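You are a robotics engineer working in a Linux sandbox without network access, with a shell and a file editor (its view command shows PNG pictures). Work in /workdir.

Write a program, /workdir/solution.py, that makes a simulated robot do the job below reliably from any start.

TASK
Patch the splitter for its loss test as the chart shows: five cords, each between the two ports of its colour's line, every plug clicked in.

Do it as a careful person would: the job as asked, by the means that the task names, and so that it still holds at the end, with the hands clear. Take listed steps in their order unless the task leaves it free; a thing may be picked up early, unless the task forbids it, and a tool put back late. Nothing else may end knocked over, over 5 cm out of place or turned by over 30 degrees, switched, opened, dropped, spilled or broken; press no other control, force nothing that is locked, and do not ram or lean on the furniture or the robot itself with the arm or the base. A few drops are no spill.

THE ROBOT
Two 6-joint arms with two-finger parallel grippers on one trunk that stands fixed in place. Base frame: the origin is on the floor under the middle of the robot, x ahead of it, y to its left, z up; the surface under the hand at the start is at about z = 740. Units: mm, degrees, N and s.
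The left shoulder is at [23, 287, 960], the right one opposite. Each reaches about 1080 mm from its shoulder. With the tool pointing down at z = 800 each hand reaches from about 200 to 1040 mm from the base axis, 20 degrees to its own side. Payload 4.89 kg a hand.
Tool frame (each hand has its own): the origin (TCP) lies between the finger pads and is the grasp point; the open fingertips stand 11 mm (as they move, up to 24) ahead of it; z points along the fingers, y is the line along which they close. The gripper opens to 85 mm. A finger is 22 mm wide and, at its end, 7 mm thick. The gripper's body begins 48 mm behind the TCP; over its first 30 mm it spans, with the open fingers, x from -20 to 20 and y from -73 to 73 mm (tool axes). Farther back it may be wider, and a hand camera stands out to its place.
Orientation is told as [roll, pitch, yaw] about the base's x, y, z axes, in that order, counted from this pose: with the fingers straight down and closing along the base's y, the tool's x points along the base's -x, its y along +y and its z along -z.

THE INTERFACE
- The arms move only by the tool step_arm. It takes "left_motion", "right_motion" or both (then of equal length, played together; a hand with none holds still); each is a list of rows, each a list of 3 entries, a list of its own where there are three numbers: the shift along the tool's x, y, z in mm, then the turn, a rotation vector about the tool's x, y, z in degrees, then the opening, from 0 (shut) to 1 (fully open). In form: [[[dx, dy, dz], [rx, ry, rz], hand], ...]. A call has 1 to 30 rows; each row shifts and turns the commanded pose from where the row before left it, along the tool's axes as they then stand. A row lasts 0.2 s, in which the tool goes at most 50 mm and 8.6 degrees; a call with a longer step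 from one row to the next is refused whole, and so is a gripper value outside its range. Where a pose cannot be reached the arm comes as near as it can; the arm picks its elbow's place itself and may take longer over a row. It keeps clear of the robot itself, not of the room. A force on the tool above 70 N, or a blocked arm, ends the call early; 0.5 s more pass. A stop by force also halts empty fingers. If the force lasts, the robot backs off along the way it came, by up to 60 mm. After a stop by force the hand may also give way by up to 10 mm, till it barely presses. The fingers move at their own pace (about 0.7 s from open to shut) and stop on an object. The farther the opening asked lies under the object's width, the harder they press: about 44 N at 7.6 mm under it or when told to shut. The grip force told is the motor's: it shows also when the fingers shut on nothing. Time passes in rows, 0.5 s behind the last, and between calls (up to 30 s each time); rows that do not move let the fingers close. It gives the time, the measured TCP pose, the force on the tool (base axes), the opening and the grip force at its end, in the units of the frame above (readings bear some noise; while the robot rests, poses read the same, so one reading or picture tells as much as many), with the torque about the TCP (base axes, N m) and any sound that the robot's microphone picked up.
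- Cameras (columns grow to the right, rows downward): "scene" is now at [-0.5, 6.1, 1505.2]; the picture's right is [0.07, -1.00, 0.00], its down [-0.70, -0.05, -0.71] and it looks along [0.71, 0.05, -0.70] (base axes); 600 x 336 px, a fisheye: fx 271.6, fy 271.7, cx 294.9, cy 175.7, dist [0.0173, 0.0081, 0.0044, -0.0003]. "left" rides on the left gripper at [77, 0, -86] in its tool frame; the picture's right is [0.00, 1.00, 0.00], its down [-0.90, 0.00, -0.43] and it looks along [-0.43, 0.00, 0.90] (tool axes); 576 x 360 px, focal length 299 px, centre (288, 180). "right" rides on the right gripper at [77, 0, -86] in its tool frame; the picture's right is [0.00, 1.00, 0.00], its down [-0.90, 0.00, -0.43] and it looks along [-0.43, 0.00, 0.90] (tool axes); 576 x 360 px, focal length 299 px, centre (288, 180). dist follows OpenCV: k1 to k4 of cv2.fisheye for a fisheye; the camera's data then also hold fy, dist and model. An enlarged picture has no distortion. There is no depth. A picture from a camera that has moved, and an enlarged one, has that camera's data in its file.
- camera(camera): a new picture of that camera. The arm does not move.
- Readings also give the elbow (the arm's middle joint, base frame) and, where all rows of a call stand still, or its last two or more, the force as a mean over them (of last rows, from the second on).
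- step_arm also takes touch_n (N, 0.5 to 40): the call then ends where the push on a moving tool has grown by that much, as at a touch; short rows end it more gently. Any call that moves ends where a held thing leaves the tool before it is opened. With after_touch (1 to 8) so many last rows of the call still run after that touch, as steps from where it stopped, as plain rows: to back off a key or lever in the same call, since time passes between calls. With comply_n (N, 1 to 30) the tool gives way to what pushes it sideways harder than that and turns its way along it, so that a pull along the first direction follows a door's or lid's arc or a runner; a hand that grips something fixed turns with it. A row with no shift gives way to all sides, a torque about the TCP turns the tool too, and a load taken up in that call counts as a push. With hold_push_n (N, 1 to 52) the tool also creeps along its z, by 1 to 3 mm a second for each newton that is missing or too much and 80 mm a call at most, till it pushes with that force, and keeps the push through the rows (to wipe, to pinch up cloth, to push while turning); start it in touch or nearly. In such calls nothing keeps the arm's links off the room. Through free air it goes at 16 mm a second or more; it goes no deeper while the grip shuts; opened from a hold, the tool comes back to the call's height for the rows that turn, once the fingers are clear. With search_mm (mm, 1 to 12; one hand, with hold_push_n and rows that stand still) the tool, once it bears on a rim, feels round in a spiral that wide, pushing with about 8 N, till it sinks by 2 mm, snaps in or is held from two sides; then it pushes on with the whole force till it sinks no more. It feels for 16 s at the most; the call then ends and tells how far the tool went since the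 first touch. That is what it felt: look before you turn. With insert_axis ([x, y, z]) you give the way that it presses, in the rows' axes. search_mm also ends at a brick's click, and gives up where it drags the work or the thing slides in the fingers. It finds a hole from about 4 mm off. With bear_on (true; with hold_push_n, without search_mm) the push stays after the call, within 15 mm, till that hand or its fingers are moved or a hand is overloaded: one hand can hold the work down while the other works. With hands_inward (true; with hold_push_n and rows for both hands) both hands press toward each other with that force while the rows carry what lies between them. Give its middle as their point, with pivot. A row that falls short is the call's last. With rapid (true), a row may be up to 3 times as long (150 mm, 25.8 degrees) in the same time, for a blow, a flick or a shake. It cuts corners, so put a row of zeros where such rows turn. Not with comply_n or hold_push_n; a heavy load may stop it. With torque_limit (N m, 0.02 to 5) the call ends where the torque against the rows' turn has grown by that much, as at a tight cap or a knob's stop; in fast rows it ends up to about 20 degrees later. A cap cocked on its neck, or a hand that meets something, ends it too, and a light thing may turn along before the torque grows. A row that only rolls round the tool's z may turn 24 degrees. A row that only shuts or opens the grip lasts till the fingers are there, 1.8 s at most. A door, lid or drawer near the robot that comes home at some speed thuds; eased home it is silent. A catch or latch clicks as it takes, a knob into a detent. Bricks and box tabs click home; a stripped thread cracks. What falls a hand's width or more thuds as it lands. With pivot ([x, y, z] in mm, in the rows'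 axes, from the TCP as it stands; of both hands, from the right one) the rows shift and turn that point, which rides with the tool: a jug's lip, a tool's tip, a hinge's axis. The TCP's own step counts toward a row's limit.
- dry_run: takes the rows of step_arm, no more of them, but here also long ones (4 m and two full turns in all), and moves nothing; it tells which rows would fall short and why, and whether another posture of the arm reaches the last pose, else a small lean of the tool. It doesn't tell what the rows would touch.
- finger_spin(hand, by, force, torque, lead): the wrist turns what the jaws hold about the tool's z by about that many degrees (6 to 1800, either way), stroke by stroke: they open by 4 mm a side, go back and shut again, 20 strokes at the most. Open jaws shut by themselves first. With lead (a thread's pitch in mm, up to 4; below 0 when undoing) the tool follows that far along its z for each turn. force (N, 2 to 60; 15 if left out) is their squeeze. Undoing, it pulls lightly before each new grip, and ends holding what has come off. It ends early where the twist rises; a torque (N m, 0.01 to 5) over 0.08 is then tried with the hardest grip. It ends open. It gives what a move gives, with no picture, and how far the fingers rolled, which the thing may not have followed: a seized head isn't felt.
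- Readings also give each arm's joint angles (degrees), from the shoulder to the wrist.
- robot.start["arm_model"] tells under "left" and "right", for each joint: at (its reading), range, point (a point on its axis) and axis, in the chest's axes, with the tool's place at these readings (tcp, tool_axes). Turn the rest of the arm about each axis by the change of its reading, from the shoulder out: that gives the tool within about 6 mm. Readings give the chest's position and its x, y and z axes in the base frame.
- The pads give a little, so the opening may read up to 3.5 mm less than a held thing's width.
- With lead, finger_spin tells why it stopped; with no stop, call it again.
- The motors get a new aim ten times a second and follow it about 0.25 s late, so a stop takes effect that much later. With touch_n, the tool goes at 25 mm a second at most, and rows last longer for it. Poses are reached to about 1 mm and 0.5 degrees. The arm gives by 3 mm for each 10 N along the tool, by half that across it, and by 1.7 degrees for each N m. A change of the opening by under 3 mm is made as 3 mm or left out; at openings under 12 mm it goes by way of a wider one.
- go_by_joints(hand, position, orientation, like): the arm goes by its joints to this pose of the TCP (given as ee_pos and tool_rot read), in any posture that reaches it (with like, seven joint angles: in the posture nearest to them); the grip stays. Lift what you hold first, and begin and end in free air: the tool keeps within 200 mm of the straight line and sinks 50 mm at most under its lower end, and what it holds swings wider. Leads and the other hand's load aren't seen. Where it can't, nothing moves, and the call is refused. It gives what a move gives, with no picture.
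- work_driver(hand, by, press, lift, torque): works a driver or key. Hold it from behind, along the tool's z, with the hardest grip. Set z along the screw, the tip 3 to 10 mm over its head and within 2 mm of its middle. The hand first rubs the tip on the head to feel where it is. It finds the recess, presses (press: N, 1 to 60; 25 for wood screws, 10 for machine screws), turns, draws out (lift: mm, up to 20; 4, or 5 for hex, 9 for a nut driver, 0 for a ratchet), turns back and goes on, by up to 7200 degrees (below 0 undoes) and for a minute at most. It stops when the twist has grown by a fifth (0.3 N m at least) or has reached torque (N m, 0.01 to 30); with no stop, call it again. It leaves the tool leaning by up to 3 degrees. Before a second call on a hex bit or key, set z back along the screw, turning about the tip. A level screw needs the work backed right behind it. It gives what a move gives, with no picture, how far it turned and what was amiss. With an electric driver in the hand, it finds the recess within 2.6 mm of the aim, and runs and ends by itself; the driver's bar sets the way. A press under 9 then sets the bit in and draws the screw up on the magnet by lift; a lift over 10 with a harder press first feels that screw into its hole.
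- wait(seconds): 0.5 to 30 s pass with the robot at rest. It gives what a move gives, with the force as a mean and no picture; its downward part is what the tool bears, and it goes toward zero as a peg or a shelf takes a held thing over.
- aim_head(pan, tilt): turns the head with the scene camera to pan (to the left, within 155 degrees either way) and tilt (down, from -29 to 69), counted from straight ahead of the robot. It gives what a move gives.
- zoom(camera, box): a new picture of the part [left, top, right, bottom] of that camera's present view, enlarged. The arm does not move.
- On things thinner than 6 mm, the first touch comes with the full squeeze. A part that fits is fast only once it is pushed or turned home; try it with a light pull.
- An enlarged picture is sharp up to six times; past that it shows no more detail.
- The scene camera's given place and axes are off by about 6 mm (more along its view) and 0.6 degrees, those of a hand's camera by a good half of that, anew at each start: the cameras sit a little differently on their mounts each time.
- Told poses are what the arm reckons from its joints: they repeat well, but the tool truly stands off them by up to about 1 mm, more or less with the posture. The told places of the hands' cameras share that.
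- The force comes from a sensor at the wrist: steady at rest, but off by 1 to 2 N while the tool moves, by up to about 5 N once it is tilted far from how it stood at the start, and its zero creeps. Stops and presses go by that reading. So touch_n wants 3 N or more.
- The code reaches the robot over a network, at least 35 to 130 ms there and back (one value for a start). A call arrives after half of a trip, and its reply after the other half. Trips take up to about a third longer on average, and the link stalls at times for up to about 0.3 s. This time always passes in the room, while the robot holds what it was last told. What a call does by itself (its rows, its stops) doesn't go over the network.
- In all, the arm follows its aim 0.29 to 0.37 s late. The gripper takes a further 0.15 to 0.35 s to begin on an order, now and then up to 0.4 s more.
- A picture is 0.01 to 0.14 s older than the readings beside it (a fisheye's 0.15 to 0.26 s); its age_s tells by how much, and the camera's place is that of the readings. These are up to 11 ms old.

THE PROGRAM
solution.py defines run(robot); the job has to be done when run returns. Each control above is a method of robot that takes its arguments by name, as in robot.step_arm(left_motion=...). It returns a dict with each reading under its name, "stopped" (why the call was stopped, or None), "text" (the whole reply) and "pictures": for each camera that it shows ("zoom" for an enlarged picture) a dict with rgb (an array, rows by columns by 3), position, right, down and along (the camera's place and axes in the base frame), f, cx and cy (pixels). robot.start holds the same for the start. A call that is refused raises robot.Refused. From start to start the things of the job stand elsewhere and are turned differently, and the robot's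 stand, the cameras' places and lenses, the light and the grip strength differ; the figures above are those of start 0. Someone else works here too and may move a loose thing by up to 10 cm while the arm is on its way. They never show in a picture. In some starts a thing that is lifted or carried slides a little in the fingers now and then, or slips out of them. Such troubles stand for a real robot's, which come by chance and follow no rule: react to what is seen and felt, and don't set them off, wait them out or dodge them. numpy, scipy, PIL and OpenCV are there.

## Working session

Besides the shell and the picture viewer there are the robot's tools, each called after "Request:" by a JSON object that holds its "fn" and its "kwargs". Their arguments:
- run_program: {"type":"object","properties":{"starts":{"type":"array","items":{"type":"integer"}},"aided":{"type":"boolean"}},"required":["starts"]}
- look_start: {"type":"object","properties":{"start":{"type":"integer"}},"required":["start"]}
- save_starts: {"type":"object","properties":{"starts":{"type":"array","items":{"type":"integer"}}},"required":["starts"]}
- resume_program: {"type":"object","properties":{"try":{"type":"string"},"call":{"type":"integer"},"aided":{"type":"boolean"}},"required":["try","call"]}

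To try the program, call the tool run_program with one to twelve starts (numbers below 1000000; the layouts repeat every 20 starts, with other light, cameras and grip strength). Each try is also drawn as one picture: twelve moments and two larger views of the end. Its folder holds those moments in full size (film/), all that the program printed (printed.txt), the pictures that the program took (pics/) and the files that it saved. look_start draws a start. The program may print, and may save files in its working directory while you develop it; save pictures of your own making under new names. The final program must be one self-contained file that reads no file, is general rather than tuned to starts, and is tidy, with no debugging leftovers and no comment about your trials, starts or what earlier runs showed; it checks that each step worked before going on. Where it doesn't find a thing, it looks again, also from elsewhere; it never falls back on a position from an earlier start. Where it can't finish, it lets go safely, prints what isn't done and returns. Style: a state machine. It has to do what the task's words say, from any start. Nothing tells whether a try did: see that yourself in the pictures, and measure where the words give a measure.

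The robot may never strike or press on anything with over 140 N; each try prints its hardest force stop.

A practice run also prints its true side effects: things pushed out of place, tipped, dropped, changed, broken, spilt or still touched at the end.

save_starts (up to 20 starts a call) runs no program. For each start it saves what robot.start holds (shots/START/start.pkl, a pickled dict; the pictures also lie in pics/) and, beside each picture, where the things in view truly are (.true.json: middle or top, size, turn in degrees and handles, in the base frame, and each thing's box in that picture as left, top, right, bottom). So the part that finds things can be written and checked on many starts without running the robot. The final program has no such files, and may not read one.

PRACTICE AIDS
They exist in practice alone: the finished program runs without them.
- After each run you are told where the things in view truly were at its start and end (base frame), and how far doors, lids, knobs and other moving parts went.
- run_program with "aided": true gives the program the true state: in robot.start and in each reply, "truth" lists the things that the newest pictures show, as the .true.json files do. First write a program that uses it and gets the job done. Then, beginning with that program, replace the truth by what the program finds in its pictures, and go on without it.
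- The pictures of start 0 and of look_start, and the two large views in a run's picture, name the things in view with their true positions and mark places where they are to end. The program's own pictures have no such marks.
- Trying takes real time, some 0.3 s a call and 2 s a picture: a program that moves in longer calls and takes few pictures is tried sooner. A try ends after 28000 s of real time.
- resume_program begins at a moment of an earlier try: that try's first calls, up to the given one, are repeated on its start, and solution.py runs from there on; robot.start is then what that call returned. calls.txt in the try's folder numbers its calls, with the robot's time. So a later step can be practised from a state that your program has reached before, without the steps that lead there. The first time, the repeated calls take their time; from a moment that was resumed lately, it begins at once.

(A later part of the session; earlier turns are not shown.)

```bash
cd /workdir && sed -n 1,400p src/f_job.py
```

```text
class Job:
    """The state machine. Each state is a method that returns the next state, or None at the end."""

    def __init__(self, robot):
        self.robot = robot
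        self.hands = [Hand(robot, "left"), Hand(robot, "right")]
        self.head = View(robot.start["pictures"]["scene"])
        self.head_mount = np.zeros(6)
        self.bench = BENCH_Z
        self.depth = None               # from the ports to the bench's front edge
        self.ports = None
        self.yaw = 0.0                  # the way into the ports
        self.chart = None               # colour -> its two ports
        self.done = set()               # ports with a clicked plug
        self.pressed_again = set()
        self.shots = []                 # the head's last (view, masks) of the bench
        self.loose = []
        self.tried = []                 # where plugs were gone for since the last one went in
        self.obstacles = []             # points on the plugs round the chosen one
        self.phantoms = []              # what the head took for plugs, wrongly
        self.idle_rounds = self.rounds = 0
        self.parked = set()             # colours of the cords that were laid aside
        self.hand = self.plug = self.port = None
        self.errand = None              # the state that follows a good grasp
        self.entry = self.grip_at = 0.0     # where along the plug the fingers come down, and shut
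        self.held = self.held_bias = None   # the plug's pose in the tool's frame

    def run(self):
        state = self.survey
        while state is not None:
            try:
                state = state()
            except (Setback, self.robot.Refused) as trouble:
                print("Setback:", trouble)
                state = None if state == self.finish else self.recover
        self.report()

    def report(self):
        if self.chart is None:
            print("Not done: the ports or the chart were not found, so no cord is patched.")
        elif len(self.done) < len(PORT_NAMES):
            print("Not done:", ", ".join(f"{self.colour_of(port)} plug into {name}"
                                         for port, name in enumerate(PORT_NAMES) if port not in self.done))
        else:
            print("Done: all five cords are patched.")

    # ---- the bench

    def ahead(self, points):
        """How far points lie in front of the row of ports."""
        return (self.ports.mean(0) - points) @ heading(self.yaw)

    def aside(self, points):
        """How far points lie to the left of the middle of the row of ports."""
        return (points - self.ports.mean(0)) @ heading(self.yaw + 90.0)

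    def spot(self, ahead, aside, height=0.0):
        middle = self.above(self.ports.mean(0), height)
        return (middle - np.multiply.outer(ahead, heading(self.yaw))
                + np.multiply.outer(aside, heading(self.yaw + 90.0)))

    def above(self, point, height):
        return point * FLAT + (self.bench + height) * UP

    def before_boxes(self, points):
        """Whether points lie before or behind the boxes, rather than beside the row."""
        left, right = self.aside(self.ports[[0, -1]])
        return (self.aside(points) < left + 130.0) & (self.aside(points) > right - 100.0)

    def colour_of(self, port):
        return next(colour for colour, pair in self.chart.items() if port in pair)

    def partner(self, port):
        return sum(self.chart[self.colour_of(port)]) - port

    def seated(self, port, hand=None):
        """The pose of a plug that is home in a port."""
        mouth, yaw = hand.ports[port] if hand else (self.ports[port], self.yaw)
        return Plug(self.colour_of(port), mouth - (BODY_LENGTH - HOME_DEPTH) * heading(yaw), euler(0.0, 0.0, yaw))

    def fixtures(self):
        """Points on the boxes, the ports and the plugs in them, which the gripper must keep off."""
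        aside = np.arange(self.aside(self.ports[-1]) - 36.0, self.aside(self.ports[0]) + 56.0, 4.0)
        flanks = [self.spot(-np.arange(PORT_JUT, 110.0, 4.0), end, 90.0) for end in aside[[0, -1]]]
        mouths = [self.ports + side * heading(self.yaw + 90.0) + 7.0 * UP for side in (-7.0, 0.0, 7.0)]
        return np.vstack([self.spot(-PORT_JUT, aside, 90.0), *flanks, *mouths,
                          *(plug_corners(self.seated(port)) for port in self.done)])

    def serves(self, hand, port):
        return port in hand.ports and hand.spare_reach(self.above(self.seated(port).place, CARRY_HEIGHT)) > 8.0

    def reaches(self, hand, point):
        return hand.spare_reach(self.above(point, CARRY_HEIGHT)) > 12.0

    def covered(self, points, colours):
        """How surely the head last saw one of these colours at points; unseen points count a little."""
        return np.nan_to_num(np.fmax.reduce([view.sample(sum(masks[colour] for colour in colours), points, np.nan)
                                             for view, masks in self.shots]), nan=0.2)

    def free_spot(self, hands, near, tether=None):
        """A bare place for a plug or the fingers, close to `near`, that all these hands reach."""
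        spots = self.spot(*np.mgrid[76:self.depth - 60:12, -420:361:12]).reshape(-1, 3)
        spots = spots[[all(self.reaches(hand, spot + 15.0 * heading(self.yaw)) for hand in hands) for spot in spots]]
        if not len(spots):
            raise Setback("there is no spot within reach")
        room = np.mgrid[-24:37:4, -24:25:3, 2:43:20].reshape(3, -1).T @ euler(0.0, 0.0, self.yaw).T
        cost = 6000.0 * self.covered(spots[:, None] + room, COLOURS).mean(1)
        cost += np.linalg.norm((spots - near) * FLAT, axis=1)
        if tether is not None:
            cost += 8.0 * np.maximum(np.linalg.norm((spots - tether) * FLAT, axis=1) - 0.92 * CORD_LENGTH, 0.0)
        return spots[cost.argmin()]

    def free_lane(self, lanes, colour):
        """Of lanes for a cord, best first, the one at whose start other cords are least in the way."""
        lanes = [lane for lane in lanes if self.reaches(self.hand, lane[0]) and self.reaches(self.hand, lane[-1])]
        if not lanes:
            raise Setback(f"there is no place for the {colour} cord within reach")
        room = np.mgrid[-20:110:3, -40:41:3, 2:3].reshape(3, -1).T
        rooms = np.array([lane[0] + room @ euler(0.0, 0.0, bearing(lane[1] - lane[0])).T for lane in lanes])
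        clutter = self.covered(rooms, [other for other in COLOURS if other != colour]).mean(1)
        return lanes[np.argmin(clutter + np.linspace(0.0, 0.025, len(lanes)))]

    # ---- pictures

    def bench_colour(self, view, fallback=None):
        colours = view.sample(view.rgb, self.spot(*np.mgrid[5:280:4, -400:400:4]), -1e4).reshape(-1, 3)
        colours = colours[colours.min(1) >= 0.0]
        if len(colours) < 40:
            return pale_colour(view.rgb) if fallback is None else fallback
        light = colours.sum(1)
        return np.median(colours[light >= np.percentile(light, 55)], 0)

    def aim_head(self, pan, tilt):
        self.robot.aim_head(pan=pan, tilt=tilt)
        self.head = View(self.robot.camera(camera="scene")["pictures"]["scene"])

    def head_look(self, target, times):
        """An enlarged head picture round a point."""
        local = self.head.local(target)
        off_axis = math.atan2(norm(local[:2]), local[2])
        middle = self.head.centre + self.head.f * off_axis * local[:2] / (norm(local[:2]) + 1e-9)
        size = np.array(self.head.rgb.shape[1::-1])
        half = min(size[0] / 2.0 / times, size[1] / 2.0)
        middle = np.clip(middle, half, size - half)
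        box = [int(round(edge)) for edge in np.concatenate([middle - half, middle + half])]
        view = View(self.robot.zoom(camera="scene", box=box)["pictures"]["zoom"])
        view.correct((self.head_mount.reshape(2, 3) @ self.head.axes.T @ view.told_axes).ravel())
        return view

    def scan_bench(self):
        """Parks the hands and takes the head's pictures of the bench."""
        for hand in self.hands:
            self.park(hand)
        self.shots = []
        for ahead, aside in ((130.0, 230.0), (130.0, -60.0), (100.0, -300.0)):
            view = self.head_look(self.spot(ahead, aside), 4.2)
            white = self.bench_colour(view)
            if self.depth is None:
                light = view.sample(view.rgb[..., 1], self.spot(*np.mgrid[200:420, 0:150:3]), 0.0)
                self.depth = 200.0 + np.argmax(np.median(light, 1) < 0.65 * white[1])
            self.shots.append((view, colour_masks(view, white, 0.5)))

    def hand_shot(self, hand, target, times):
        view = hand.look(target, times)
        return view, colour_masks(view, self.bench_colour(view, hand.white))

    def find_loose(self, view, masks):
        def allowed(points):
            raised = view.on_plane(view.project(points), self.ports.mean(0))
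            clear = ((self.ahead(points) > np.where(self.before_boxes(points), 0.0, -90.0))
                     & (self.ahead(points) < self.depth - 3.0) & (np.abs(self.aside(points)) < BENCH_HALF))
            for port, mouth in enumerate(self.ports):
                out = (mouth - raised) @ heading(self.yaw)
                beside = np.abs((mouth - raised) @ heading(self.yaw + 90.0))
                clear &= (out > 12.0) | (beside > 16.0)
                if port in self.done:
                    clear &= (out > 40.0) | (beside > 7.0)
            return clear

        return find_plugs(view, masks, self.bench, allowed)

    def wanted(self, colour):
        return sum(port not in self.done for port in self.chart[colour])

    def keep_best(self, plugs):
        """Keeps, of what was taken for plugs, as many of each colour as there must be."""
        self.loose = []
        for plug in sorted(plugs, key=lambda plug: -plug.score):
            if (sum(other.colour == plug.colour for other in self.loose) < self.wanted(plug.colour)
                    and not any(overlaps(plug, other) for other in self.loose)):
                self.loose.append(plug)

    def park(self, hand):
        """Takes a hand up and to its own side, out of the head's view of the bench."""
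        rest = np.array([520.0, 480.0 * hand.sign, self.bench + 260.0])
        if norm(hand.place - rest) > 10.0:
            if hand.place[2] < self.bench + BOX_HEIGHT:
                hand.rise(hand.within_reach(self.above(hand.place, BOX_HEIGHT + 30.0)))
                hand.rise(hand.within_reach(self.above(hand.place, 240.0)))
            try:
                hand.go(rest, (0.0, 0.0, 0.0))
            except Setback:
                hand.go_by_joints(rest)

    # ---- states: getting to know the bench

    def survey(self):
        """Finds the row of ports and reads the chart, with the head."""
        for hand in self.hands:
            self.park(hand)
        self.ports, self.head_mount = None, np.zeros(6)
        for pan, tilt, times in ((0, 42, 2.5), (0, 46, 3.0), (10, 44, 2.5), (-10, 44, 2.5), (0, 38, 2.0)):
            self.aim_head(pan, tilt)
            if self.ports is None:
                middle = self.head.on_plane(self.head.centre, UP * self.bench)
                self.ports = find_port_row(self.head_look(middle, times))
            if self.ports is None:
                continue
            self.yaw = bearing(self.ports[1] - self.ports[-1]) - 90.0
            for aside, zoom in ((0.0, 4.0), (130.0, 4.5), (-130.0, 4.5), (0.0, 2.8)):
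                self.chart = self.chart or read_chart(self.head_look(self.spot(-250.0, aside, 170.0), zoom))
            if self.chart:
                print("Chart:", ", ".join(f"{colour} {PORT_NAMES[first]} to {PORT_NAMES[second]}"
                                          for colour, (first, second) in self.chart.items()))
                return self.measure_ports
        raise Setback("the ports or the chart are not to be seen")

    def measure_ports(self):
        """Each hand measures the ports on its side; they then tell how the head's camera sits."""
        rough = self.ports
        for hand, boxes in zip(self.hands, ((0, 1), (2, 1))):
            if not hand.ports:
                self.sight_ports(hand, boxes)
                self.park(hand)
                self.solve_ports(hand, rough, 10.0)
        self.merge_ports()
        head = View({"rgb": self.head.rgb, "f": 1000.0, "cx": 0.0, "cy": 0.0, "position": self.head.position,
                     **dict(zip(("right", "down", "along"), self.head.axes.T))})
        seen = head.project(rough + 10.0 * UP)

        def cost(mount):
            head.correct(mount)
            shown = head.project(self.ports + 7.5 * UP + 4.0 * heading(self.yaw))
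            return np.concatenate([(shown - seen).ravel(), mount / [6.0, 6.0, 12.0, 0.6, 0.6, 0.6]])

        self.head_mount = least_squares(cost, np.zeros(6)).x
        return self.feel_bench

    def sight_ports(self, hand, boxes):
        """Takes pictures of two boxes' ports: from afar, from both sides, and as a plug meets them."""
        ports, slack = self.ports.copy(), 30.0
        hand.sightings, hand.grip = [], 1.0

        def sight(target, place, angles, times, posture_slack, needed=1):
            if hand.spare_reach(place, angles) < 8.0:
                return False
            hand.go(place, angles)
            view = hand.look(target, times)
            hand.white = self.bench_colour(view) if hand.white is None else hand.white
            pairs = name_frames(find_frames(view, hand.white, self.yaw), ports, slack)
            pairs = [(port, corners) for port, corners in pairs if BOX_OF_PORT[port] in boxes]
            if len(pairs) >= needed:
                hand.sightings.append((view, posture_slack, pairs))
            return len(pairs) >= needed

        for box in boxes:
            members = [port for port, its_box in enumerate(BOX_OF_PORT) if its_box == box]
            middle = (ports[members[0]] + ports[members[-1]]) / 2.0
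            for distance, pitch, times in ((225.0, -28.0, 1.8), (200.0, -40.0, 1.4), (240.0, -15.0, 1.8)):
                angles = (self.yaw, pitch, 0.0)
                if sight(middle, hand.facing(middle, distance, angles), angles, times, 0.5,
                         len(members) if box == boxes[0] else 3):
                    break
            else:
                raise Setback(f"the {hand.side} hand does not see the ports of a box")
            ports += (ports_of(self.bundle(hand, ports, 10.0)[1]) - ports)[members].mean(0)
            slack = 14.0
        for swing in (30.0, -30.0):
            middle, angles = ports[3 - int(hand.sign)], (self.yaw + swing, -25.0, 0.0)
            sight(middle, hand.facing(middle, 205.0, angles), angles, 2.2, 0.5)
        ports = ports_of(self.bundle(hand, ports, 10.0)[1])
        level, low = (self.yaw, 0.0, 0.0), False
        groups = [group for group in PORT_GROUPS if BOX_OF_PORT[group[0]] in boxes]
        for group in groups[::-int(hand.sign)]:
            middle = ports[list(group)].mean(0)
            place = middle - 52.0 * heading(self.yaw) + 27.0 * UP
            if not low and hand.spare_reach(place, level) >= 8.0:
                hand.go(place + 50.0 * UP - 10.0 * heading(self.yaw), level)
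                low = True
            sight(middle, place, level, 2.7, 0.12)

    def bundle(self, hand, rough, height_slack):
        firsts = [BOX_OF_PORT.index(box) for box in range(3)]
        return adjust_bundle(hand.sightings, np.c_[rough[firsts], np.full(3, self.yaw)], height_slack)

    def solve_ports(self, hand, rough, height_slack):
        mount, boxes, disagreement = self.bundle(hand, rough, height_slack)
        if disagreement > 0.8:
            raise Setback(f"the {hand.side} hand's views of the ports disagree")
        seen = {BOX_OF_PORT[port] for _, _, pairs in hand.sightings for port, _ in pairs}
        hand.mount = mount
        hand.ports = {port: (mouth, boxes[BOX_OF_PORT[port], 3])
                      for port, mouth in enumerate(ports_of(boxes)) if BOX_OF_PORT[port] in seen}

    def merge_ports(self):
        self.ports = np.array([np.mean([hand.ports[port][0] for hand in self.hands if port in hand.ports], 0)
                               for port in range(len(PORT_NAMES))])
        self.yaw = bearing(self.ports[1] - self.ports[-1]) - 90.0
        self.bench = self.ports[:, 2].mean() - PORT_HEIGHT

    def feel_bench(self):
        """Each hand feels for the bench's height, which settles that of the ports."""
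        self.scan_bench()
        for hand in self.hands:
            spot = self.free_spot([hand], self.spot(60.0, 120.0 * hand.sign))
            hand.grip = STRADDLE / FULL_OPENING
            level = (self.yaw, 0.0, 0.0)
            hand.follow([(self.above(spot, 150.0), level), (self.above(spot, TIP_AHEAD + 14.0), level)], 30.0)
            felt = hand.feel_down(self.bench - 3.0)
            self.park(hand)
            if abs(felt - self.bench) > 3.0:
                raise Setback(f"the {hand.side} hand did not meet the bench where it should be")
            self.solve_ports(hand, self.ports * FLAT + (felt + PORT_HEIGHT) * UP, 0.3)
            hand.bench = felt
        self.merge_ports()
        return self.look

    # ---- states: one plug after the other

    def look(self):
        """Finds the loose plugs with the head."""
        if len(self.done) == len(PORT_NAMES) or any(hand.popped for hand in self.hands):
            return self.verify
        self.idle_rounds, self.rounds = self.idle_rounds + 1, self.rounds + 1
        if self.idle_rounds > PATIENCE or self.rounds > 6 * PATIENCE:
            return self.finish
        self.scan_bench()
        self.keep_best(plug for shot in self.shots for plug in self.find_loose(*shot)
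                       if not any(plug.colour == other.colour and overlaps(plug, other) for other in self.phantoms))
        sure = [plug.colour for plug in self.loose if plug.score > 0.7]
        enough = all(sure.count(colour) >= min(self.wanted(colour), 2 - (colour in self.parked)) for colour in COLOURS)
        return self.choose if enough else self.search

    def search(self):
        """Looks from above, with the hands' cameras, for plugs that the head does not make out."""
        found = list(self.loose)
        for hand in self.hands:
            for aside in (300.0, 100.0):
                target = self.spot(130.0, aside * hand.sign)
                place = self.spot(110.0 + 40.0 * (self.idle_rounds % 2), aside * hand.sign, 230.0)
                hand.go(hand.within_reach(place), (self.yaw, 0.0, 0.0))
                found += self.find_loose(*self.hand_shot(hand, target, 1.3))
            self.park(hand)
        self.keep_best(found)
        return self.choose

    def in_the_way(self, colour):
        """The colours of the cords still to be laid aside lest this one, once patched, cover their plugs."""
        left, right = self.aside(self.ports[sorted(self.chart[colour])])
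        return {plug.colour for plug in self.loose for point in plug.at([-12.0, 12.0])
                if right - 28.0 < self.aside(point) < left + 28.0 and self.ahead(point) < BELLY
                and self.wanted(plug.colour) == 2} - self.parked - {colour}

    def choose(self):
        """Picks the next plug, its port and what is to be done with it.

        A cord that is begun is finished first. The others follow from right to left, each after those
        that are in its way; one of these that cannot be patched yet itself is laid aside.
        """
        queue = sorted({plug.colour for plug in self.loose}, key=lambda colour: -max(self.chart[colour]))
        options = []
        for plug in self.loose:
            due = plug.colour in (self.in_the_way(queue[0]) or queue[:1])
            if self.wanted(plug.colour) == 1:
                cost, errand = 0.0, self.carry
            elif self.in_the_way(plug.colour):
                cost, errand = 2.0 if due else 6.0, self.lay_aside
            else:
                cost, errand = 2.0 if due else 4.0, self.lay_out
            port = max(set(self.chart[plug.colour]) - self.done)
            others = [plug_corners(other) for other in self.loose if other is not plug]
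            cramped = fouls(self.above(plug.place, 1.0), plug.yaw, np.vstack([self.fixtures(), *others]), 2.0)
            cost += self.aside(plug.place) / 1000.0 + 0.5 * cramped + 0.7 * self.tries_at(plug) + 3.0 * (plug.score < 0.7)
            for hand in self.hands:
                if self.reaches(hand, plug.place):
                    suits = hand.sign < 0.0 if errand == self.lay_aside else self.serves(hand, port)
                    options.append((cost + 1.5 * (not suits) - 1e-4 * hand.spare_reach(plug.place),
                                    plug, port, hand, errand))
        if not options:
            raise Setback("no loose plug is to be seen within reach")
        _, self.plug, self.port, self.hand, self.errand = min(options, key=lambda option: option[0])
        return self.inspect

    def tries_at(self, plug):
        return sum(norm(plug.place - place) < 20.0 for place in self.tried)

    def inspect(self):
        """Looks at the chosen plug from two places, and works out where the fingers can take it."""
```

```bash
cd /workdir && sed -n 400,760p src/f_job.py
```

```text
        """Looks at the chosen plug from two places, and works out where the fingers can take it."""
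        hand, rough = self.hand, self.plug
        tries = self.tries_at(rough)
        self.tried.append(rough.place)
        hand.grip = STRADDLE / FULL_OPENING
        place = hand.within_reach(max((self.above(rough.at(0.0, side), 170.0) for side in (80.0, -80.0)),
                                      key=hand.spare_reach))
        hand.go(place, (hand.nearest_yaw(place, rough.yaw), 0.0, 0.0))
        aslant = self.hand_shot(hand, rough.at(5.0), 2.4)
        seen = self.find_loose(*aslant)
        near = [plug for plug in seen if plug.colour == rough.colour and norm(plug.place - rough.place) < 30.0]
        if not near:
            self.phantoms.append(rough)
            raise Setback(f"the {rough.colour} plug is not where it was seen")
        guess = min(near, key=lambda plug: norm(plug.place - rough.place) - 30.0 * plug.score)
        place = hand.within_reach(self.above(guess.at(GRIP_ALONG), BOX_HEIGHT + 30.0))
        hand.go(place, (hand.nearest_yaw(place, guess.yaw), 0.0, 0.0))
        in_line = self.hand_shot(hand, guess.at(5.0), 2.3)
        plug = self.plug = fit_plug([aslant, in_line], guess, (5.0, 5.0, 5.0, 10.0, 15.0, 10.0))
        if plug.score < 0.5:
            raise Setback(f"the two views of the {plug.colour} plug disagree")
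        if plug.place[2] < hand.bench + BODY_HALF[1] + 2.0 and abs(plug.dip) < 3.0:
            plug.place = in_line[0].on_plane(in_line[0].project(plug.place), (hand.bench + BODY_HALF[1]) * UP)
            plug.axes = euler(0.0, 0.0, plug.yaw)
        self.obstacles = [plug_corners(other) for other in seen if other is not guess and other.score > 0.6]
        ways = self.ways_to_take(plug, [aslant, in_line])
        if tries % (len(ways) + 1) == len(ways):
            return self.inspect_cord
        self.entry, self.grip_at = ways[tries % (len(ways) + 1)]
        return self.grasp

    def inspect_cord(self):
        """Finds a place on its cord by which a plug that leaves the fingers no room can be drawn out."""
        hand, plug = self.hand, self.plug
        shots = []
        for aside in (-50.0, 50.0):
            place = hand.within_reach(self.above(plug.at(-50.0, aside), 190.0))
            hand.go(place, (hand.nearest_yaw(place, plug.yaw), 0.0, 0.0))
            shots.append(self.hand_shot(hand, plug.at(-70.0), 1.2))
        course = trace_cord(shots, plug)
        options = []
        for step in range(1, len(course) - 2):
            point, yaw = course[step][0], bearing(course[step - 1][0] - course[step + 2][0])
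            along = -BOOT_LENGTH - 6.0 * (step + 1)
            if point[2] < self.bench + 25.0 and self.has_room(point, yaw):
                beside = Plug(plug.colour, point, euler(0.0, 0.0, yaw)).at(*np.mgrid[-12:13:2, -14:15:2])
                clutter = min(view.sample(sum(masks[colour] for colour in COLOURS), beside).mean()
                              for view, masks in shots)
                options.append((60.0 * clutter + step, along, point, yaw))
        if not options:
            raise Setback(f"the fingers have no room round the {plug.colour} plug or its cord")
        _, along, point, yaw = min(options, key=lambda option: option[0])
        self.plug = Plug(plug.colour, point - along * heading(yaw), euler(0.0, 0.0, yaw))     # as if the cord lay straight
        self.entry = self.grip_at = along
        return self.grasp

    def has_room(self, point, yaw):
        """Whether the fingers can come down round a point."""
        tips = self.above(point, 1.0)
        return (self.reaches(self.hand, tips) and not fouls(tips, yaw, self.fixtures(), 2.5)
                and not fouls(tips, yaw, self.obstacles, 0.0))

    def ways_to_take(self, plug, shots):
        """Pairs of places along the plug, best first: where to come down, and where to shut.

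        From ahead of the nose the fingers push a crossing cord off the body. By its boot a plug
        can only be moved to a better place.
        """
        along = np.arange(-50.0, 60.0)
        crossed = cords_across(shots, plug, along)

        def is_bare(at):
            return not crossed[np.abs(along - at) <= FINGER_HALF + 1.5].any()

        forward, backward = GRIP_ALONG + np.arange(0.0, 46.0, 3.0), np.arange(-15.0, -31.0, -3.0)
        swept = forward[np.cumprod([self.has_room(plug.at(at), plug.yaw) for at in forward]).astype(bool)]
        boot = [at for at in backward if self.has_room(plug.at(at), plug.yaw)]
        ways = ([(at, GRIP_ALONG) for at in swept if is_bare(at)][:1] + [(at, at) for at in boot if is_bare(at)][:1]
                + [(at, at) for at in swept[:1]] + [(at, at) for at in boot[:1]])
        return list(dict.fromkeys(ways))

    def grasp(self):
        """Comes down round the plug, shuts the fingers and checks what they hold."""
        hand, plug = self.hand, self.plug
        place = self.above(plug.at(self.entry), TIP_AHEAD + 13.0)
        lean = -4.0 if self.ahead(place) < 56.0 else 0.0        # lifts the gripper's front over the boxes
        angles = np.array([hand.nearest_yaw(place, plug.yaw), lean, 0.0])
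        place += TIP_AHEAD * math.sin(math.radians(lean)) * heading(plug.yaw)
        hand.go(self.above(place, CARRY_HEIGHT), angles, 25.0)
        hand.go(place, angles, 10.0, touch_n=TUG)
        hand.settle(place, angles)
        felt = hand.feel_down(hand.bench)
        if felt > max(hand.bench + 4.5, plug.place[2]):
            raise Setback(f"the fingers came down on something beside the {plug.colour} plug")
        hand.shift((0.9 + max(hand.force[2], 0.0) / ARM_STIFFNESS) * UP, 2.0)
        if self.entry != self.grip_at:
            hand.shift((self.grip_at - self.entry) * heading(plug.yaw), 4.0, touch_n=TUG)
        hand.set_opening(0.0)
        if hand.opening > 10.2 and hand.tips < hand.bench + 3.0:        # a cord beside the plug is caught
            hand.set_opening(STRADDLE)
            hand.shift((hand.bench + 3.5 - hand.tips) * UP, 2.0)
            hand.set_opening(0.0)
        if not hand.holding:
            raise Setback(f"the fingers shut on nothing at the {plug.colour} plug")
        if abs(felt - hand.bench) < 1.2:
            plug.place[2] += felt - hand.bench
        self.held = hand.in_tool(Plug(plug.colour, plug.place, euler(0.0, plug.dip, hand.angles[0])))
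        self.held.place[1] = 0.0
        self.held_bias = None
        if self.errand == self.lay_aside:
            return self.errand
        if (self.grip_at == GRIP_ALONG and ON_SIDE < hand.opening < 10.2 and self.serves(hand, self.port)
                and self.see_held() and self.can_insert()):
            return self.errand
        return self.lay_aside if self.errand == self.lay_out else self.move_aside

    def see_held(self):
        """Measures how the plug sits in the fingers. The first picture is the later ones' reference."""
        hand = self.hand
        guess = hand.in_room(self.held)
        view = hand.look(guess.at(8.0), 3.0)
        face = find_top_face(view, guess)
        if face is None:
            return False
        if self.held_bias is None:
            plug, self.held_bias = fit_held(view, guess, face, (3.0, 1.0, 0.3, 3.0), (0.1, 0.4, 0.3, 0.05))
        else:
            plug, _ = fit_held(view, guess, face, (2.0, 0.5, 2.0, 10.0), (0.05, 0.12, 0.05, 0.05), self.held_bias)
        self.held = hand.in_tool(plug)
        return True

    def levelling_pitch(self):
        """The tool's pitch that makes the held plug level."""
        return -math.degrees(math.asin(self.held.axes[2, 0]))

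    def can_insert(self):
        """Whether the plug is held well enough, with its nose free, to be pushed home."""
        grip_along = self.held.place[0]
        return -5.0 < grip_along < 3.0 and self.held.place[2] < 26.0 and -24.0 < self.levelling_pitch() < 10.0

    def carry_to(self, goal, yaw):
        """Lifts the plug and takes it over `goal`, round the boxes; a cord that goes taut stops it."""
        hand = self.hand
        start, goal = self.above(hand.place, CARRY_HEIGHT), self.above(goal, CARRY_HEIGHT)
        clear = start + min(self.ahead(start) - STAND_OFF, 0.0) * heading(self.yaw)
        hand.follow([(start, None), (clear, None), (goal, (hand.nearest_yaw(goal, yaw), 0.0, 0.0))], 15.0, touch_n=TUG)

    def carry(self):
        mouth, yaw = self.hand.ports[self.port]
        self.carry_to(mouth - STAND_OFF * heading(yaw), yaw)
        return self.insert

    def lift_into(self, lanes):
        """Lifts the held cord out from among the others, and lowers it along a lane, free plug first."""
        hand = self.hand
        lane = self.free_lane(lanes, self.held.colour)
        over = hand.place - 90.0 * heading(hand.angles[0])
        over = self.spot(np.clip(self.ahead(over), 110.0, self.depth - 110.0), self.aside(over), HANG_HEIGHT)
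        hand.follow([(self.above(hand.place, CARRY_HEIGHT), None), (hand.within_reach(over), None)], 15.0, touch_n=TUG)
        steps = np.diff(lane, axis=0)
        ways = np.cumsum(np.linalg.norm(steps, axis=1))
        poses = [(hand.within_reach(self.above(point, max(PAY_OUT - way, CARRY_HEIGHT))),
                  (hand.nearest_yaw(point, bearing(step)), 0.0, 0.0))
                 for point, step, way in zip(lane[1:], steps, ways) if way > 50.0]
        hand.go(hand.within_reach(self.above(poses[0][0], HANG_HEIGHT)), poses[0][1], 15.0, touch_n=TUG)
        hand.follow(poses + [(self.above(lane[-1], CARRY_HEIGHT), None)], 15.0, touch_n=TUG)

    def lay_out(self):
        """Brings the held plug before its port such that its mate comes to lie near the bench's front."""
        aside = self.aside(self.ports[self.port])
        self.lift_into([curve(self.spot(self.depth - 68.0, aside + offset), self.spot(self.depth - 105.0, aside),
                              self.spot(STAND_OFF, aside)) for offset in np.arange(240.0, 100.0, -20.0)])
        return self.insert

    def lay_aside(self):
        """Lays the held cord where it is out of the way."""
        self.lift_into([curve(*(self.spot(*point) for point in lane)) for lane in PARKING_LANES])
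        self.parked.add(self.held.colour)
        return self.lay_down

    def insert(self):
        """Offers the plug to its port; where it meets the rim, it tries close by."""
        hand = self.hand
        mouth, yaw = hand.ports[self.port]
        way = heading(yaw)
        for attempt, (left, up) in enumerate(AIM_OFFSETS):
            if attempt % 3 == 0:
                hand.go(self.above(mouth - STAND_OFF * way, CARRY_HEIGHT), None, 10.0)
                if not (hand.holding and self.see_held() and self.can_insert()):
                    raise Setback(f"the {self.held.colour} plug has moved in the fingers")
            angles = np.array([yaw, np.clip(self.levelling_pitch(), -18.0, 3.0), 0.0])
            place = (mouth + left * heading(yaw + 90.0) + up * UP - 5.0 * way
                     - tool_axes(*angles) @ self.held.at(BODY_LENGTH))
            if attempt % 3 == 0:
                hand.follow([(self.above(place - 10.0 * way, CARRY_HEIGHT), angles), (place - 6.0 * way, angles)],
                            10.0, touch_n=TUG)
            hand.go(place, angles, 3.0)
            hand.settle(place, angles)
            if self.press_home(2.0):
                return self.release
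            if self.depth_in_port() > HOME_DEPTH - 3.0:         # deep without a click: it slid in the fingers
                home = self.seated(self.port, hand)
                out = standing_out(hand.look(home.at(8.0), 3.0), home)
                if out < HOME_DEPTH - 2.5:
                    self.plug = Plug(home.colour, home.at(-out), home.axes)
                    return self.press_again
                self.draw_back()
                break
            self.draw_back()
        raise Setback(f"the {self.held.colour} plug does not go into port {PORT_NAMES[self.port]}")

    def depth_in_port(self):
        mouth, yaw = self.hand.ports[self.port]
        return float((self.hand.in_room(self.held).at(BODY_LENGTH) - mouth) @ heading(yaw))

    def draw_back(self):
        self.hand.shift(-(max(self.depth_in_port(), 0.0) + 8.0) * heading(self.yaw), 3.0)

    def press_home(self, rim_depth):
        """Pushes the held plug along its port as far as it goes, and eases off; tells whether it clicked.

        Up to `rim_depth` the plug may be on the port's rim, so it is pushed only lightly.
        """
        hand = self.hand
        way, ease = heading(hand.ports[self.port][1]), hand.force
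        hand.shift((HOME_DEPTH + 1.0 - self.depth_in_port()) * way, 1.5, touch_n=TOUCH)
        clicked, trail = "snap" in hand.reply["text"], []
        for _ in range(18):
            trail.append((self.depth_in_port(), float((ease - hand.force) @ way)))
            stopped = hand.shift(2.0 * way, 1.0)
            clicked = clicked or "snap" in hand.reply["text"]
            depth, push = self.depth_in_port(), float((ease - hand.force) @ way)
            slack = [deep for deep, force in trail if force < push - (3.0 if clicked else 10.0)]
            halted = bool(slack) and depth - slack[-1] < 0.6
            enough = 10.0 if clicked else PROBE_PUSH if depth < rim_depth else HARDEST_PUSH - 12.0
            if (stopped or push > HARDEST_PUSH - 7.0 or (halted and push > enough)
                    or depth > HOME_DEPTH + (1.5 if clicked else 2.5)):
                break
        hand.shift((hand.force - ease) / ARM_STIFFNESS * [1.0, 1.0, 0.5], 2.0)
        return clicked

    def release(self):
        hand = self.hand
        self.done.add(self.port)
        self.tried, self.phantoms, self.idle_rounds = [], [], 0
        print(f"The {self.held.colour} plug is in {PORT_NAMES[self.port]}.")
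        hand.set_opening(STRADDLE)
        hand.shift(20.0 * UP - 5.0 * heading(self.yaw), 10.0)
        return self.look

    def move_aside(self):
        """Takes the held plug to a bare spot; a cord that is plugged at its other end is drawn out straight."""
        hand, mate = self.hand, self.partner(self.port)
        hands = [hand] if self.serves(hand, self.port) else self.hands
        if mate in self.done:
            tail = self.seated(mate).at(-BOOT_LENGTH)
            side = math.copysign(250.0, hand.angles[0] - self.yaw)
            spot = self.free_spot(hands, self.spot(self.depth - 75.0, self.aside(tail) + side), tail)
            yaw = self.yaw + math.copysign(125.0, self.aside(spot) - self.aside(tail))
        else:
            spot, yaw = self.free_spot(hands, hand.place), hand.angles[0]
        self.carry_to(spot + self.held.place[0] * heading(yaw), yaw)
        return self.lay_down

    def lay_down(self):
        """Lowers what the fingers hold onto the bench, clear of the ports, and lets go."""
        hand = self.hand
        if hand.tips > self.bench + 20.0 and self.before_boxes(hand.place):
            hand.shift(min(self.ahead(hand.place) - STAND_OFF, 0.0) * heading(self.yaw), 10.0, touch_n=TUG)
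        hand.shift(min(self.bench + 12.0 - hand.tips, 0.0) * UP, 10.0, touch_n=TUG)
        hand.feel_down(hand.bench)
        hand.shift((1.0 if hand.opening > ON_SIDE else 6.0) * UP, 2.0)       # a twisted cord needs room to turn
        hand.set_opening(STRADDLE)
        return self.look

    # ---- states: checking, backing off and ending

    def verify(self):
        """Looks at every plugged port; a plug that is gone or stands out is done again."""
        backed_out = []
        self.park(self.hand)
        for hand, groups in zip(self.hands, (PORT_GROUPS[:2], PORT_GROUPS[2:])):
            hand.popped = False
            for group in groups:
                middle = np.mean([self.seated(port, hand).place for port in group], 0)
                hand.go(hand.within_reach(self.above(middle, BOX_HEIGHT + 45.0)), (self.yaw, 0.0, 0.0))
                view, masks = self.hand_shot(hand, middle, 2.6)
                for port in self.done.intersection(group):
                    plug = self.seated(port, hand)
                    out = standing_out(view, plug)
                    plug.place = plug.at(-out)
                    if not shows_boot(view, masks, plug):
                        self.done.discard(port)
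                    elif out > 2.0 and port not in self.pressed_again:
                        backed_out.append((port, hand, plug))
            self.park(hand)
        if not backed_out:
            return self.finish if len(self.done) == len(PORT_NAMES) else self.look
        self.port, self.hand, self.plug = backed_out[0]
        self.pressed_again.add(self.port)
        angles, place = np.array([self.plug.yaw, 0.0, 0.0]), self.plug.at(SHOULDER_GRIP - 2.0)
        self.hand.grip = STRADDLE / FULL_OPENING
        self.hand.follow([(self.above(place, BOX_HEIGHT + 45.0), angles), (self.above(place, CARRY_HEIGHT), angles)])
        self.hand.settle(self.above(place, CARRY_HEIGHT), angles)
        return self.press_again

    def press_again(self):
        """Takes the boot of a plug that stands out of its port, and pushes on the back of its body."""
        hand, plug = self.hand, self.plug
        angles, place = np.array([plug.yaw, 0.0, 0.0]), plug.at(SHOULDER_GRIP - 2.0, 0.0, TIP_AHEAD - 5.0)
        self.done.discard(self.port)
        hand.set_opening(STRADDLE)
        hand.go(place, angles, 3.0)
        hand.set_opening(0.0)
        self.held = hand.in_tool(Plug(plug.colour, plug.at(-2.0), plug.axes))
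        if not hand.holding:
            raise Setback(f"the {plug.colour} plug has fallen out of port {PORT_NAMES[self.port]}")
        if self.press_home(-2.0) or self.depth_in_port() > HOME_DEPTH - 1.0:
            return self.release
        self.draw_back()
        raise Setback(f"the {plug.colour} plug does not click into port {PORT_NAMES[self.port]}")

    def recover(self):
        """Puts down what is held, frees the fingers and starts over with a new look."""
        self.idle_rounds += 1
        if self.idle_rounds > PATIENCE:
            return self.finish
        if any(hand.bench is None for hand in self.hands):
            return self.survey
        if self.hand is None:
            return self.look
        if self.hand.holding:
            snagged = self.hand.reply["stopped"] is not None
            return self.lay_down if snagged else self.move_aside
        self.hand.set_opening(STRADDLE)
        return self.look

    def finish(self):
        """Lets go of everything and takes both hands clear."""
        if self.hand is not None and self.hand.holding:
            self.lay_down()
        for hand in self.hands:
            self.park(hand)
            hand.set_opening(FULL_OPENING)
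        return None


def run(robot):
    Job(robot).run()
```

```bash
cd /workdir && ls runs | tr '\n' ' ' | tail -c 1200; echo; cat dev/pic.py dev/m.py; grep -h "held" runs/022_5[2-3]/log.txt | head -80
```

```text
002_start1 003_start0 004_start0 005_start0 006_start0 007_start0 008_start20 008_start21 008_start22 008_start23 008_start24 008_start25 008_start26 008_start27 008_start28 008_start29 008_start30 008_start31 009_start0 010_start0 011_start0 012_start0 013_start0 014_start40 014_start41 014_start44 015_start42 016_start43 016_start45 016_start46 016_start47 016_start48 016_start49 016_start50 016_start51 017_start47 018_start47 019_start67 019_start68 020_start67 021_start67 022_start52 022_start53 022_start54 022_start55 022_start56 022_start57 022_start58 022_start59 
"""pic.py run call [call...] -> paths of the pictures taken in those calls (or the last before)."""
import sys, glob, os
def pics(run):
    calls=[int(l.split()[0]) for l in open(f'{run}/calls.txt') if l.split()[0].isdigit() and l.split()[3].rstrip(':,') in ('zoom','camera')]
    files=sorted((f for f in glob.glob(f'{run}/pics/*.png') if not os.path.basename(f).startswith('000')), key=lambda f:int(os.path.basename(f).split('_')[0]))
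    assert len(calls)==len(files),(len(calls),len(files))
    return dict(zip(calls,files))
def at(run,call):
    p=pics(run); return p[max(c for c in p if c<=call)]
if __name__=='__main__':
    print(' '.join(at(sys.argv[1],int(c)) for c in sys.argv[2:]))
import sys, cv2, numpy as np
# usage: m.py out cols scale files...
out, cols, sc = sys.argv[1], int(sys.argv[2]), float(sys.argv[3])
ims=[]
for f in sys.argv[4:]:
    im=cv2.imread(f)
    im=cv2.resize(im,None,fx=sc,fy=sc,interpolation=cv2.INTER_CUBIC if sc>1 else cv2.INTER_AREA)
    cv2.putText(im,f.split('/')[-1][:-4],(4,14),0,0.5,(0,255,255),1)
    ims.append(im)
H=max(i.shape[0] for i in ims);W=max(i.shape[1] for i in ims)
ims=[cv2.copyMakeBorder(i,0,H-i.shape[0],0,W-i.shape[1],0) for i in ims]
while len(ims)%cols: ims.append(np.zeros_like(ims[0]))
cv2.imwrite(out,np.vstack([np.hstack(ims[k:k+cols]) for k in range(0,len(ims),cols)]))grep: runs/022_5[2-3]/log.txt: No such file or directory
```

```bash
cd /workdir && ls runs/022_start52 | head -20; grep -h "held\|>>>\|press\|grasp\|  fit" runs/022_start52/log.txt | head -70
```

```text
calls.txt
film
film.png
fits.pkl
log.txt
pics
printed.txt
solution.py
start.pkl
state_0057.pkl
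state_0078.pkl
state_0105.pkl
state_0140.pkl
state_0178.pkl
state_0217.pkl
state_0261.pkl
state_0302.pkl
state_0338.pkl
state_0364.pkl
state_0402.pkl
>>> green C right lay_aside a 54 r 383 min 0.93
  fit [739.1, -131.6, 743.7] y -4 dip 0 s 0.96 T [738.0, -132.0, 744.0] y-4 t90 [740.0, 748.0] way 0.5 0.5
  grasp 69 tips 0.9 op 9.2 lay_aside
>>> blue A right lay_aside a 156 r 258 min 0.93
  fit [640.1, -8.1, 743.7] y -12 dip 0 s 0.97 T [639.0, -8.0, 744.0] y-12 t90 [740.0, 748.0] way 0.5 0.5
  grasp 96 tips 1.2 op 9.2 lay_aside
>>> brown D right lay_out a 49 r 214 min 0.93
  fit [743.0, 37.3, 743.7] y -21 dip 0 s 0.9 T [742.0, 37.0, 744.0] y-21 t90 [740.0, 748.0] way 0.5 0.5
  held 121 True [1.0, -0.3, 22.5] p -2.7 T [1.9, -0.3, 22.1] t90
  grasp 121 tips 1.0 op 9.2 lay_out
  held 128 True [0.0, 0.3, 22.6] p -3.8 T [1.6, -0.4, 21.6] t86
  press 138 True 2.8/-2 2.9/6 4.1/8 4.7/11 8.1/8* 9.5/9 9.6/15 9.6/2 off [0.2, 0.0] F [-3.0, 0.0, -3.0]
>>> brown 4 right carry a 236 r 270 min 0.84
  fit [559.8, -17.8, 743.7] y 93 dip 0 s 0.96 T [561.0, -20.0, 744.0] y92 t90 [740.0, 748.0] way 0.5 0.5
  held 159 True [-0.3, 1.0, 21.8] p 0.6 T [2.2, 0.3, 21.3] t90
  grasp 159 tips 1.0 op 9.2 carry
  held 162 True [0.9, 0.0, 21.2] p 0.9 T [1.8, 0.2, 20.6] t90
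  press 176 True -0.2/-1 1.0/1 1.8/3 3.5/6 4.7/9 6.7/8 8.7/8* 8.9/13 8.9/4 off [-0.3, 0.2] F [-4.0, -1.0, 4.0]
>>> green C right lay_out a -34 r 704 min 0.93
  fit [824.4, -450.4, 746.9] y -5 dip 8 s 0.94 T [824.0, -450.0, 747.0] y-5 t82 [739.0, 754.0] way 0.5 0.5
  held 197 True [1.3, 0.3, 18.6] p -12.7 T [1.1, -0.1, 19.1] t82
  grasp 197 tips 1.0 op 9.2 lay_out
  held 204 True [1.1, 0.3, 18.6] p -12.3 T [1.8, -0.1, 19.5] t78
  press 215 True -0.6/0 0.5/3 1.7/4 3.2/8 4.6/9 7.0/10* 8.3/9 8.5/16 8.5/3 off [0.2, 0.4] F [-3.0, -1.0, -2.0]
>>> green 3 left carry a 234 r 248 min 0.93
  fit [563.3, 4.9, 743.7] y 108 dip 0 s 0.96 T [561.0, 3.0, 744.0] y108 t90 [740.0, 748.0] way 0.5 0.5
  held 236 True [0.2, -2.1, 21.6] p 0.3 T [2.4, 0.6, 21.5] t90
  grasp 236 tips 1.1 op 9.2 carry
  held 239 True [0.1, 0.3, 20.1] p 0.4 T [2.0, 0.2, 21.1] t90
  press 247 False -0.8/1 -0.9/7 -0.8/13 -0.8/18 -0.4/2 off [-0.1, 1.3] F [-2.0, -3.0, 1.0]
  press 259 True 0.7/0 0.7/6 1.6/9 2.8/13 3.4/18 3.9/20 7.6/16* 8.4/18 8.9/24 8.8/3 off [-0.5, 1.4] F [-2.0, -2.0, -2.0]
>>> blue A right lay_out a -34 r 614 min 0.93
  fit [827.7, -360.9, 745.7] y -10 dip 9 s 0.96 T [826.0, -361.0, 747.0] y-10 t82 [739.0, 754.0] way 0.5 0.5
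  held 278 True [0.0, 0.1, 20.2] p -12.2 T [1.5, 0.0, 19.2] t82
  grasp 278 tips 1.1 op 9.2 lay_out
  held 285 True [-0.1, 0.2, 19.9] p -11.8 T [1.2, -0.4, 19.4] t78
  press 300 True 0.4/-0 1.6/2 2.8/5 3.7/7 5.1/12 7.1/12 8.9/12* 9.8/16 9.8/22 9.8/4 off [0.1, -0.3] F [-4.0, 2.0, -2.0]
>>> blue 1 left carry a 233 r 177 min 0.93
  fit [564.5, 74.2, 743.7] y 95 dip 0 s 0.96 T [563.0, 72.0, 744.0] y95 t90 [740.0, 748.0] way 0.5 0.5
  held 321 True [0.1, -1.8, 21.7] p 0.6 T [2.9, 0.6, 21.4] t90
  grasp 321 tips 1.0 op 9.6 carry
  held 324 True [-0.1, 0.6, 20.7] p 0.6 T [2.4, -0.1, 22.0] t90
  press 336 True 1.1/-2 1.3/6 1.8/9 2.9/13 3.5/17 4.3/21 7.9/16* 8.6/20 8.9/27 8.9/2 off [-0.1, 0.2] F [-3.0, -2.0, 1.0]
>>> orange B left lay_out a 55 r -25 min 0.93
  fit [737.7, 272.4, 743.7] y 23 dip 0 s 0.91 T [735.0, 271.0, 744.0] y23 t90 [740.0, 748.0] way 0.5 0.5
  grasp 354 tips 1.1 op 9.2 lay_aside
>>> orange B right lay_out a 244 r 325 min 0.95
  fit [549.1, -74.2, 746.4] y -88 dip 7 s 0.96 T [550.0, -73.0, 747.0] y-89 t82 [739.0, 754.0] way 0.5 0.5
  held 381 True [0.3, -0.7, 18.7] p -7.4 T [1.7, 0.3, 18.3] t82
  grasp 381 tips 0.9 op 9.2 lay_out
  held 388 True [1.1, 0.2, 17.8] p -8.9 T [1.0, -0.0, 18.8] t81
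  press 400 True 1.2/-1 1.2/4 1.4/9 2.2/12 3.0/18 4.2/22 7.7/16* 8.4/21 8.6/28 8.5/3 off [0.2, 0.7] F [-2.0, -0.0, 1.0]
>>> orange 2 left carry a 235 r 209 min 0.9
  fit [562.9, 42.0, 743.7] y 97 dip 0 s 0.91 T [561.0, 40.0, 744.0] y97 t90 [740.0, 748.0] way 0.5 0.5
  held 418 True [-0.1, -1.8, 21.6] p 0.2 T [2.3, -0.1, 21.4] t90
  grasp 418 tips 1.0 op 9.2 carry
  held 421 True [-0.2, 0.6, 20.1] p 0.3 T [2.2, 0.0, 21.6] t90
  press 431 False -0.9/1 -0.9/7 -0.9/13 -0.8/19 -0.8/4 off [0.5, -0.5] F [-3.0, -1.0, -0.0]
  press 443 True -1.0/-1 0.1/3 1.5/6 2.5/10 3.1/13 4.0/15 7.6/12* 8.5/17 8.6/23 8.5/4 off [-0.0, 1.2] F [-3.0, -3.0, -1.0]
>>> yellow IN left lay_out a 64 r 111 min 0.93
  fit [730.1, 139.0, 743.7] y 1 dip 0 s 0.94 T [727.0, 139.0, 744.0] y1 t90 [740.0, 748.0] way 0.5 0.5
  held 464 True [0.5, 0.8, 21.6] p 1.1 T [4.0, -0.2, 21.5] t90
  grasp 464 tips 1.1 op 9.2 lay_out
  held 471 True [0.6, 0.6, 21.5] p 1.3 T [3.5, -0.0, 21.1] t90
  press 486 True -0.3/-0 0.5/3 1.7/6 2.9/11 3.6/15 4.1/18 4.5/21 8.7/16* 9.0/21 9.1/3 off [-0.1, 0.3] F [-2.0, -2.0, 2.0]
>>> yellow LASER left carry a 233 r -82 min 0.97
  fit [564.7, 331.0, 743.7] y 94 dip 0 s 0.94 T [563.0, 329.0, 744.0] y94 t90 [740.0, 748.0] way 0.5 0.5
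  held 504 True [-0.2, -1.9, 21.8] p 0.5 T [2.3, 0.1, 21.6] t90
  grasp 504 tips 1.2 op 9.2 carry
  held 507 True [0.5, 0.5, 20.2] p 0.2 T [3.3, 0.2, 21.4] t90
```

```bash
cd /workdir && python3 dev/m.py v/a.png 3 1.0 $(python3 dev/pic.py runs/022_start52 236 239 121 128 197 204) $(python3 dev/pic.py runs/022_start53 683 588 591)
```

```text
(no output)
```

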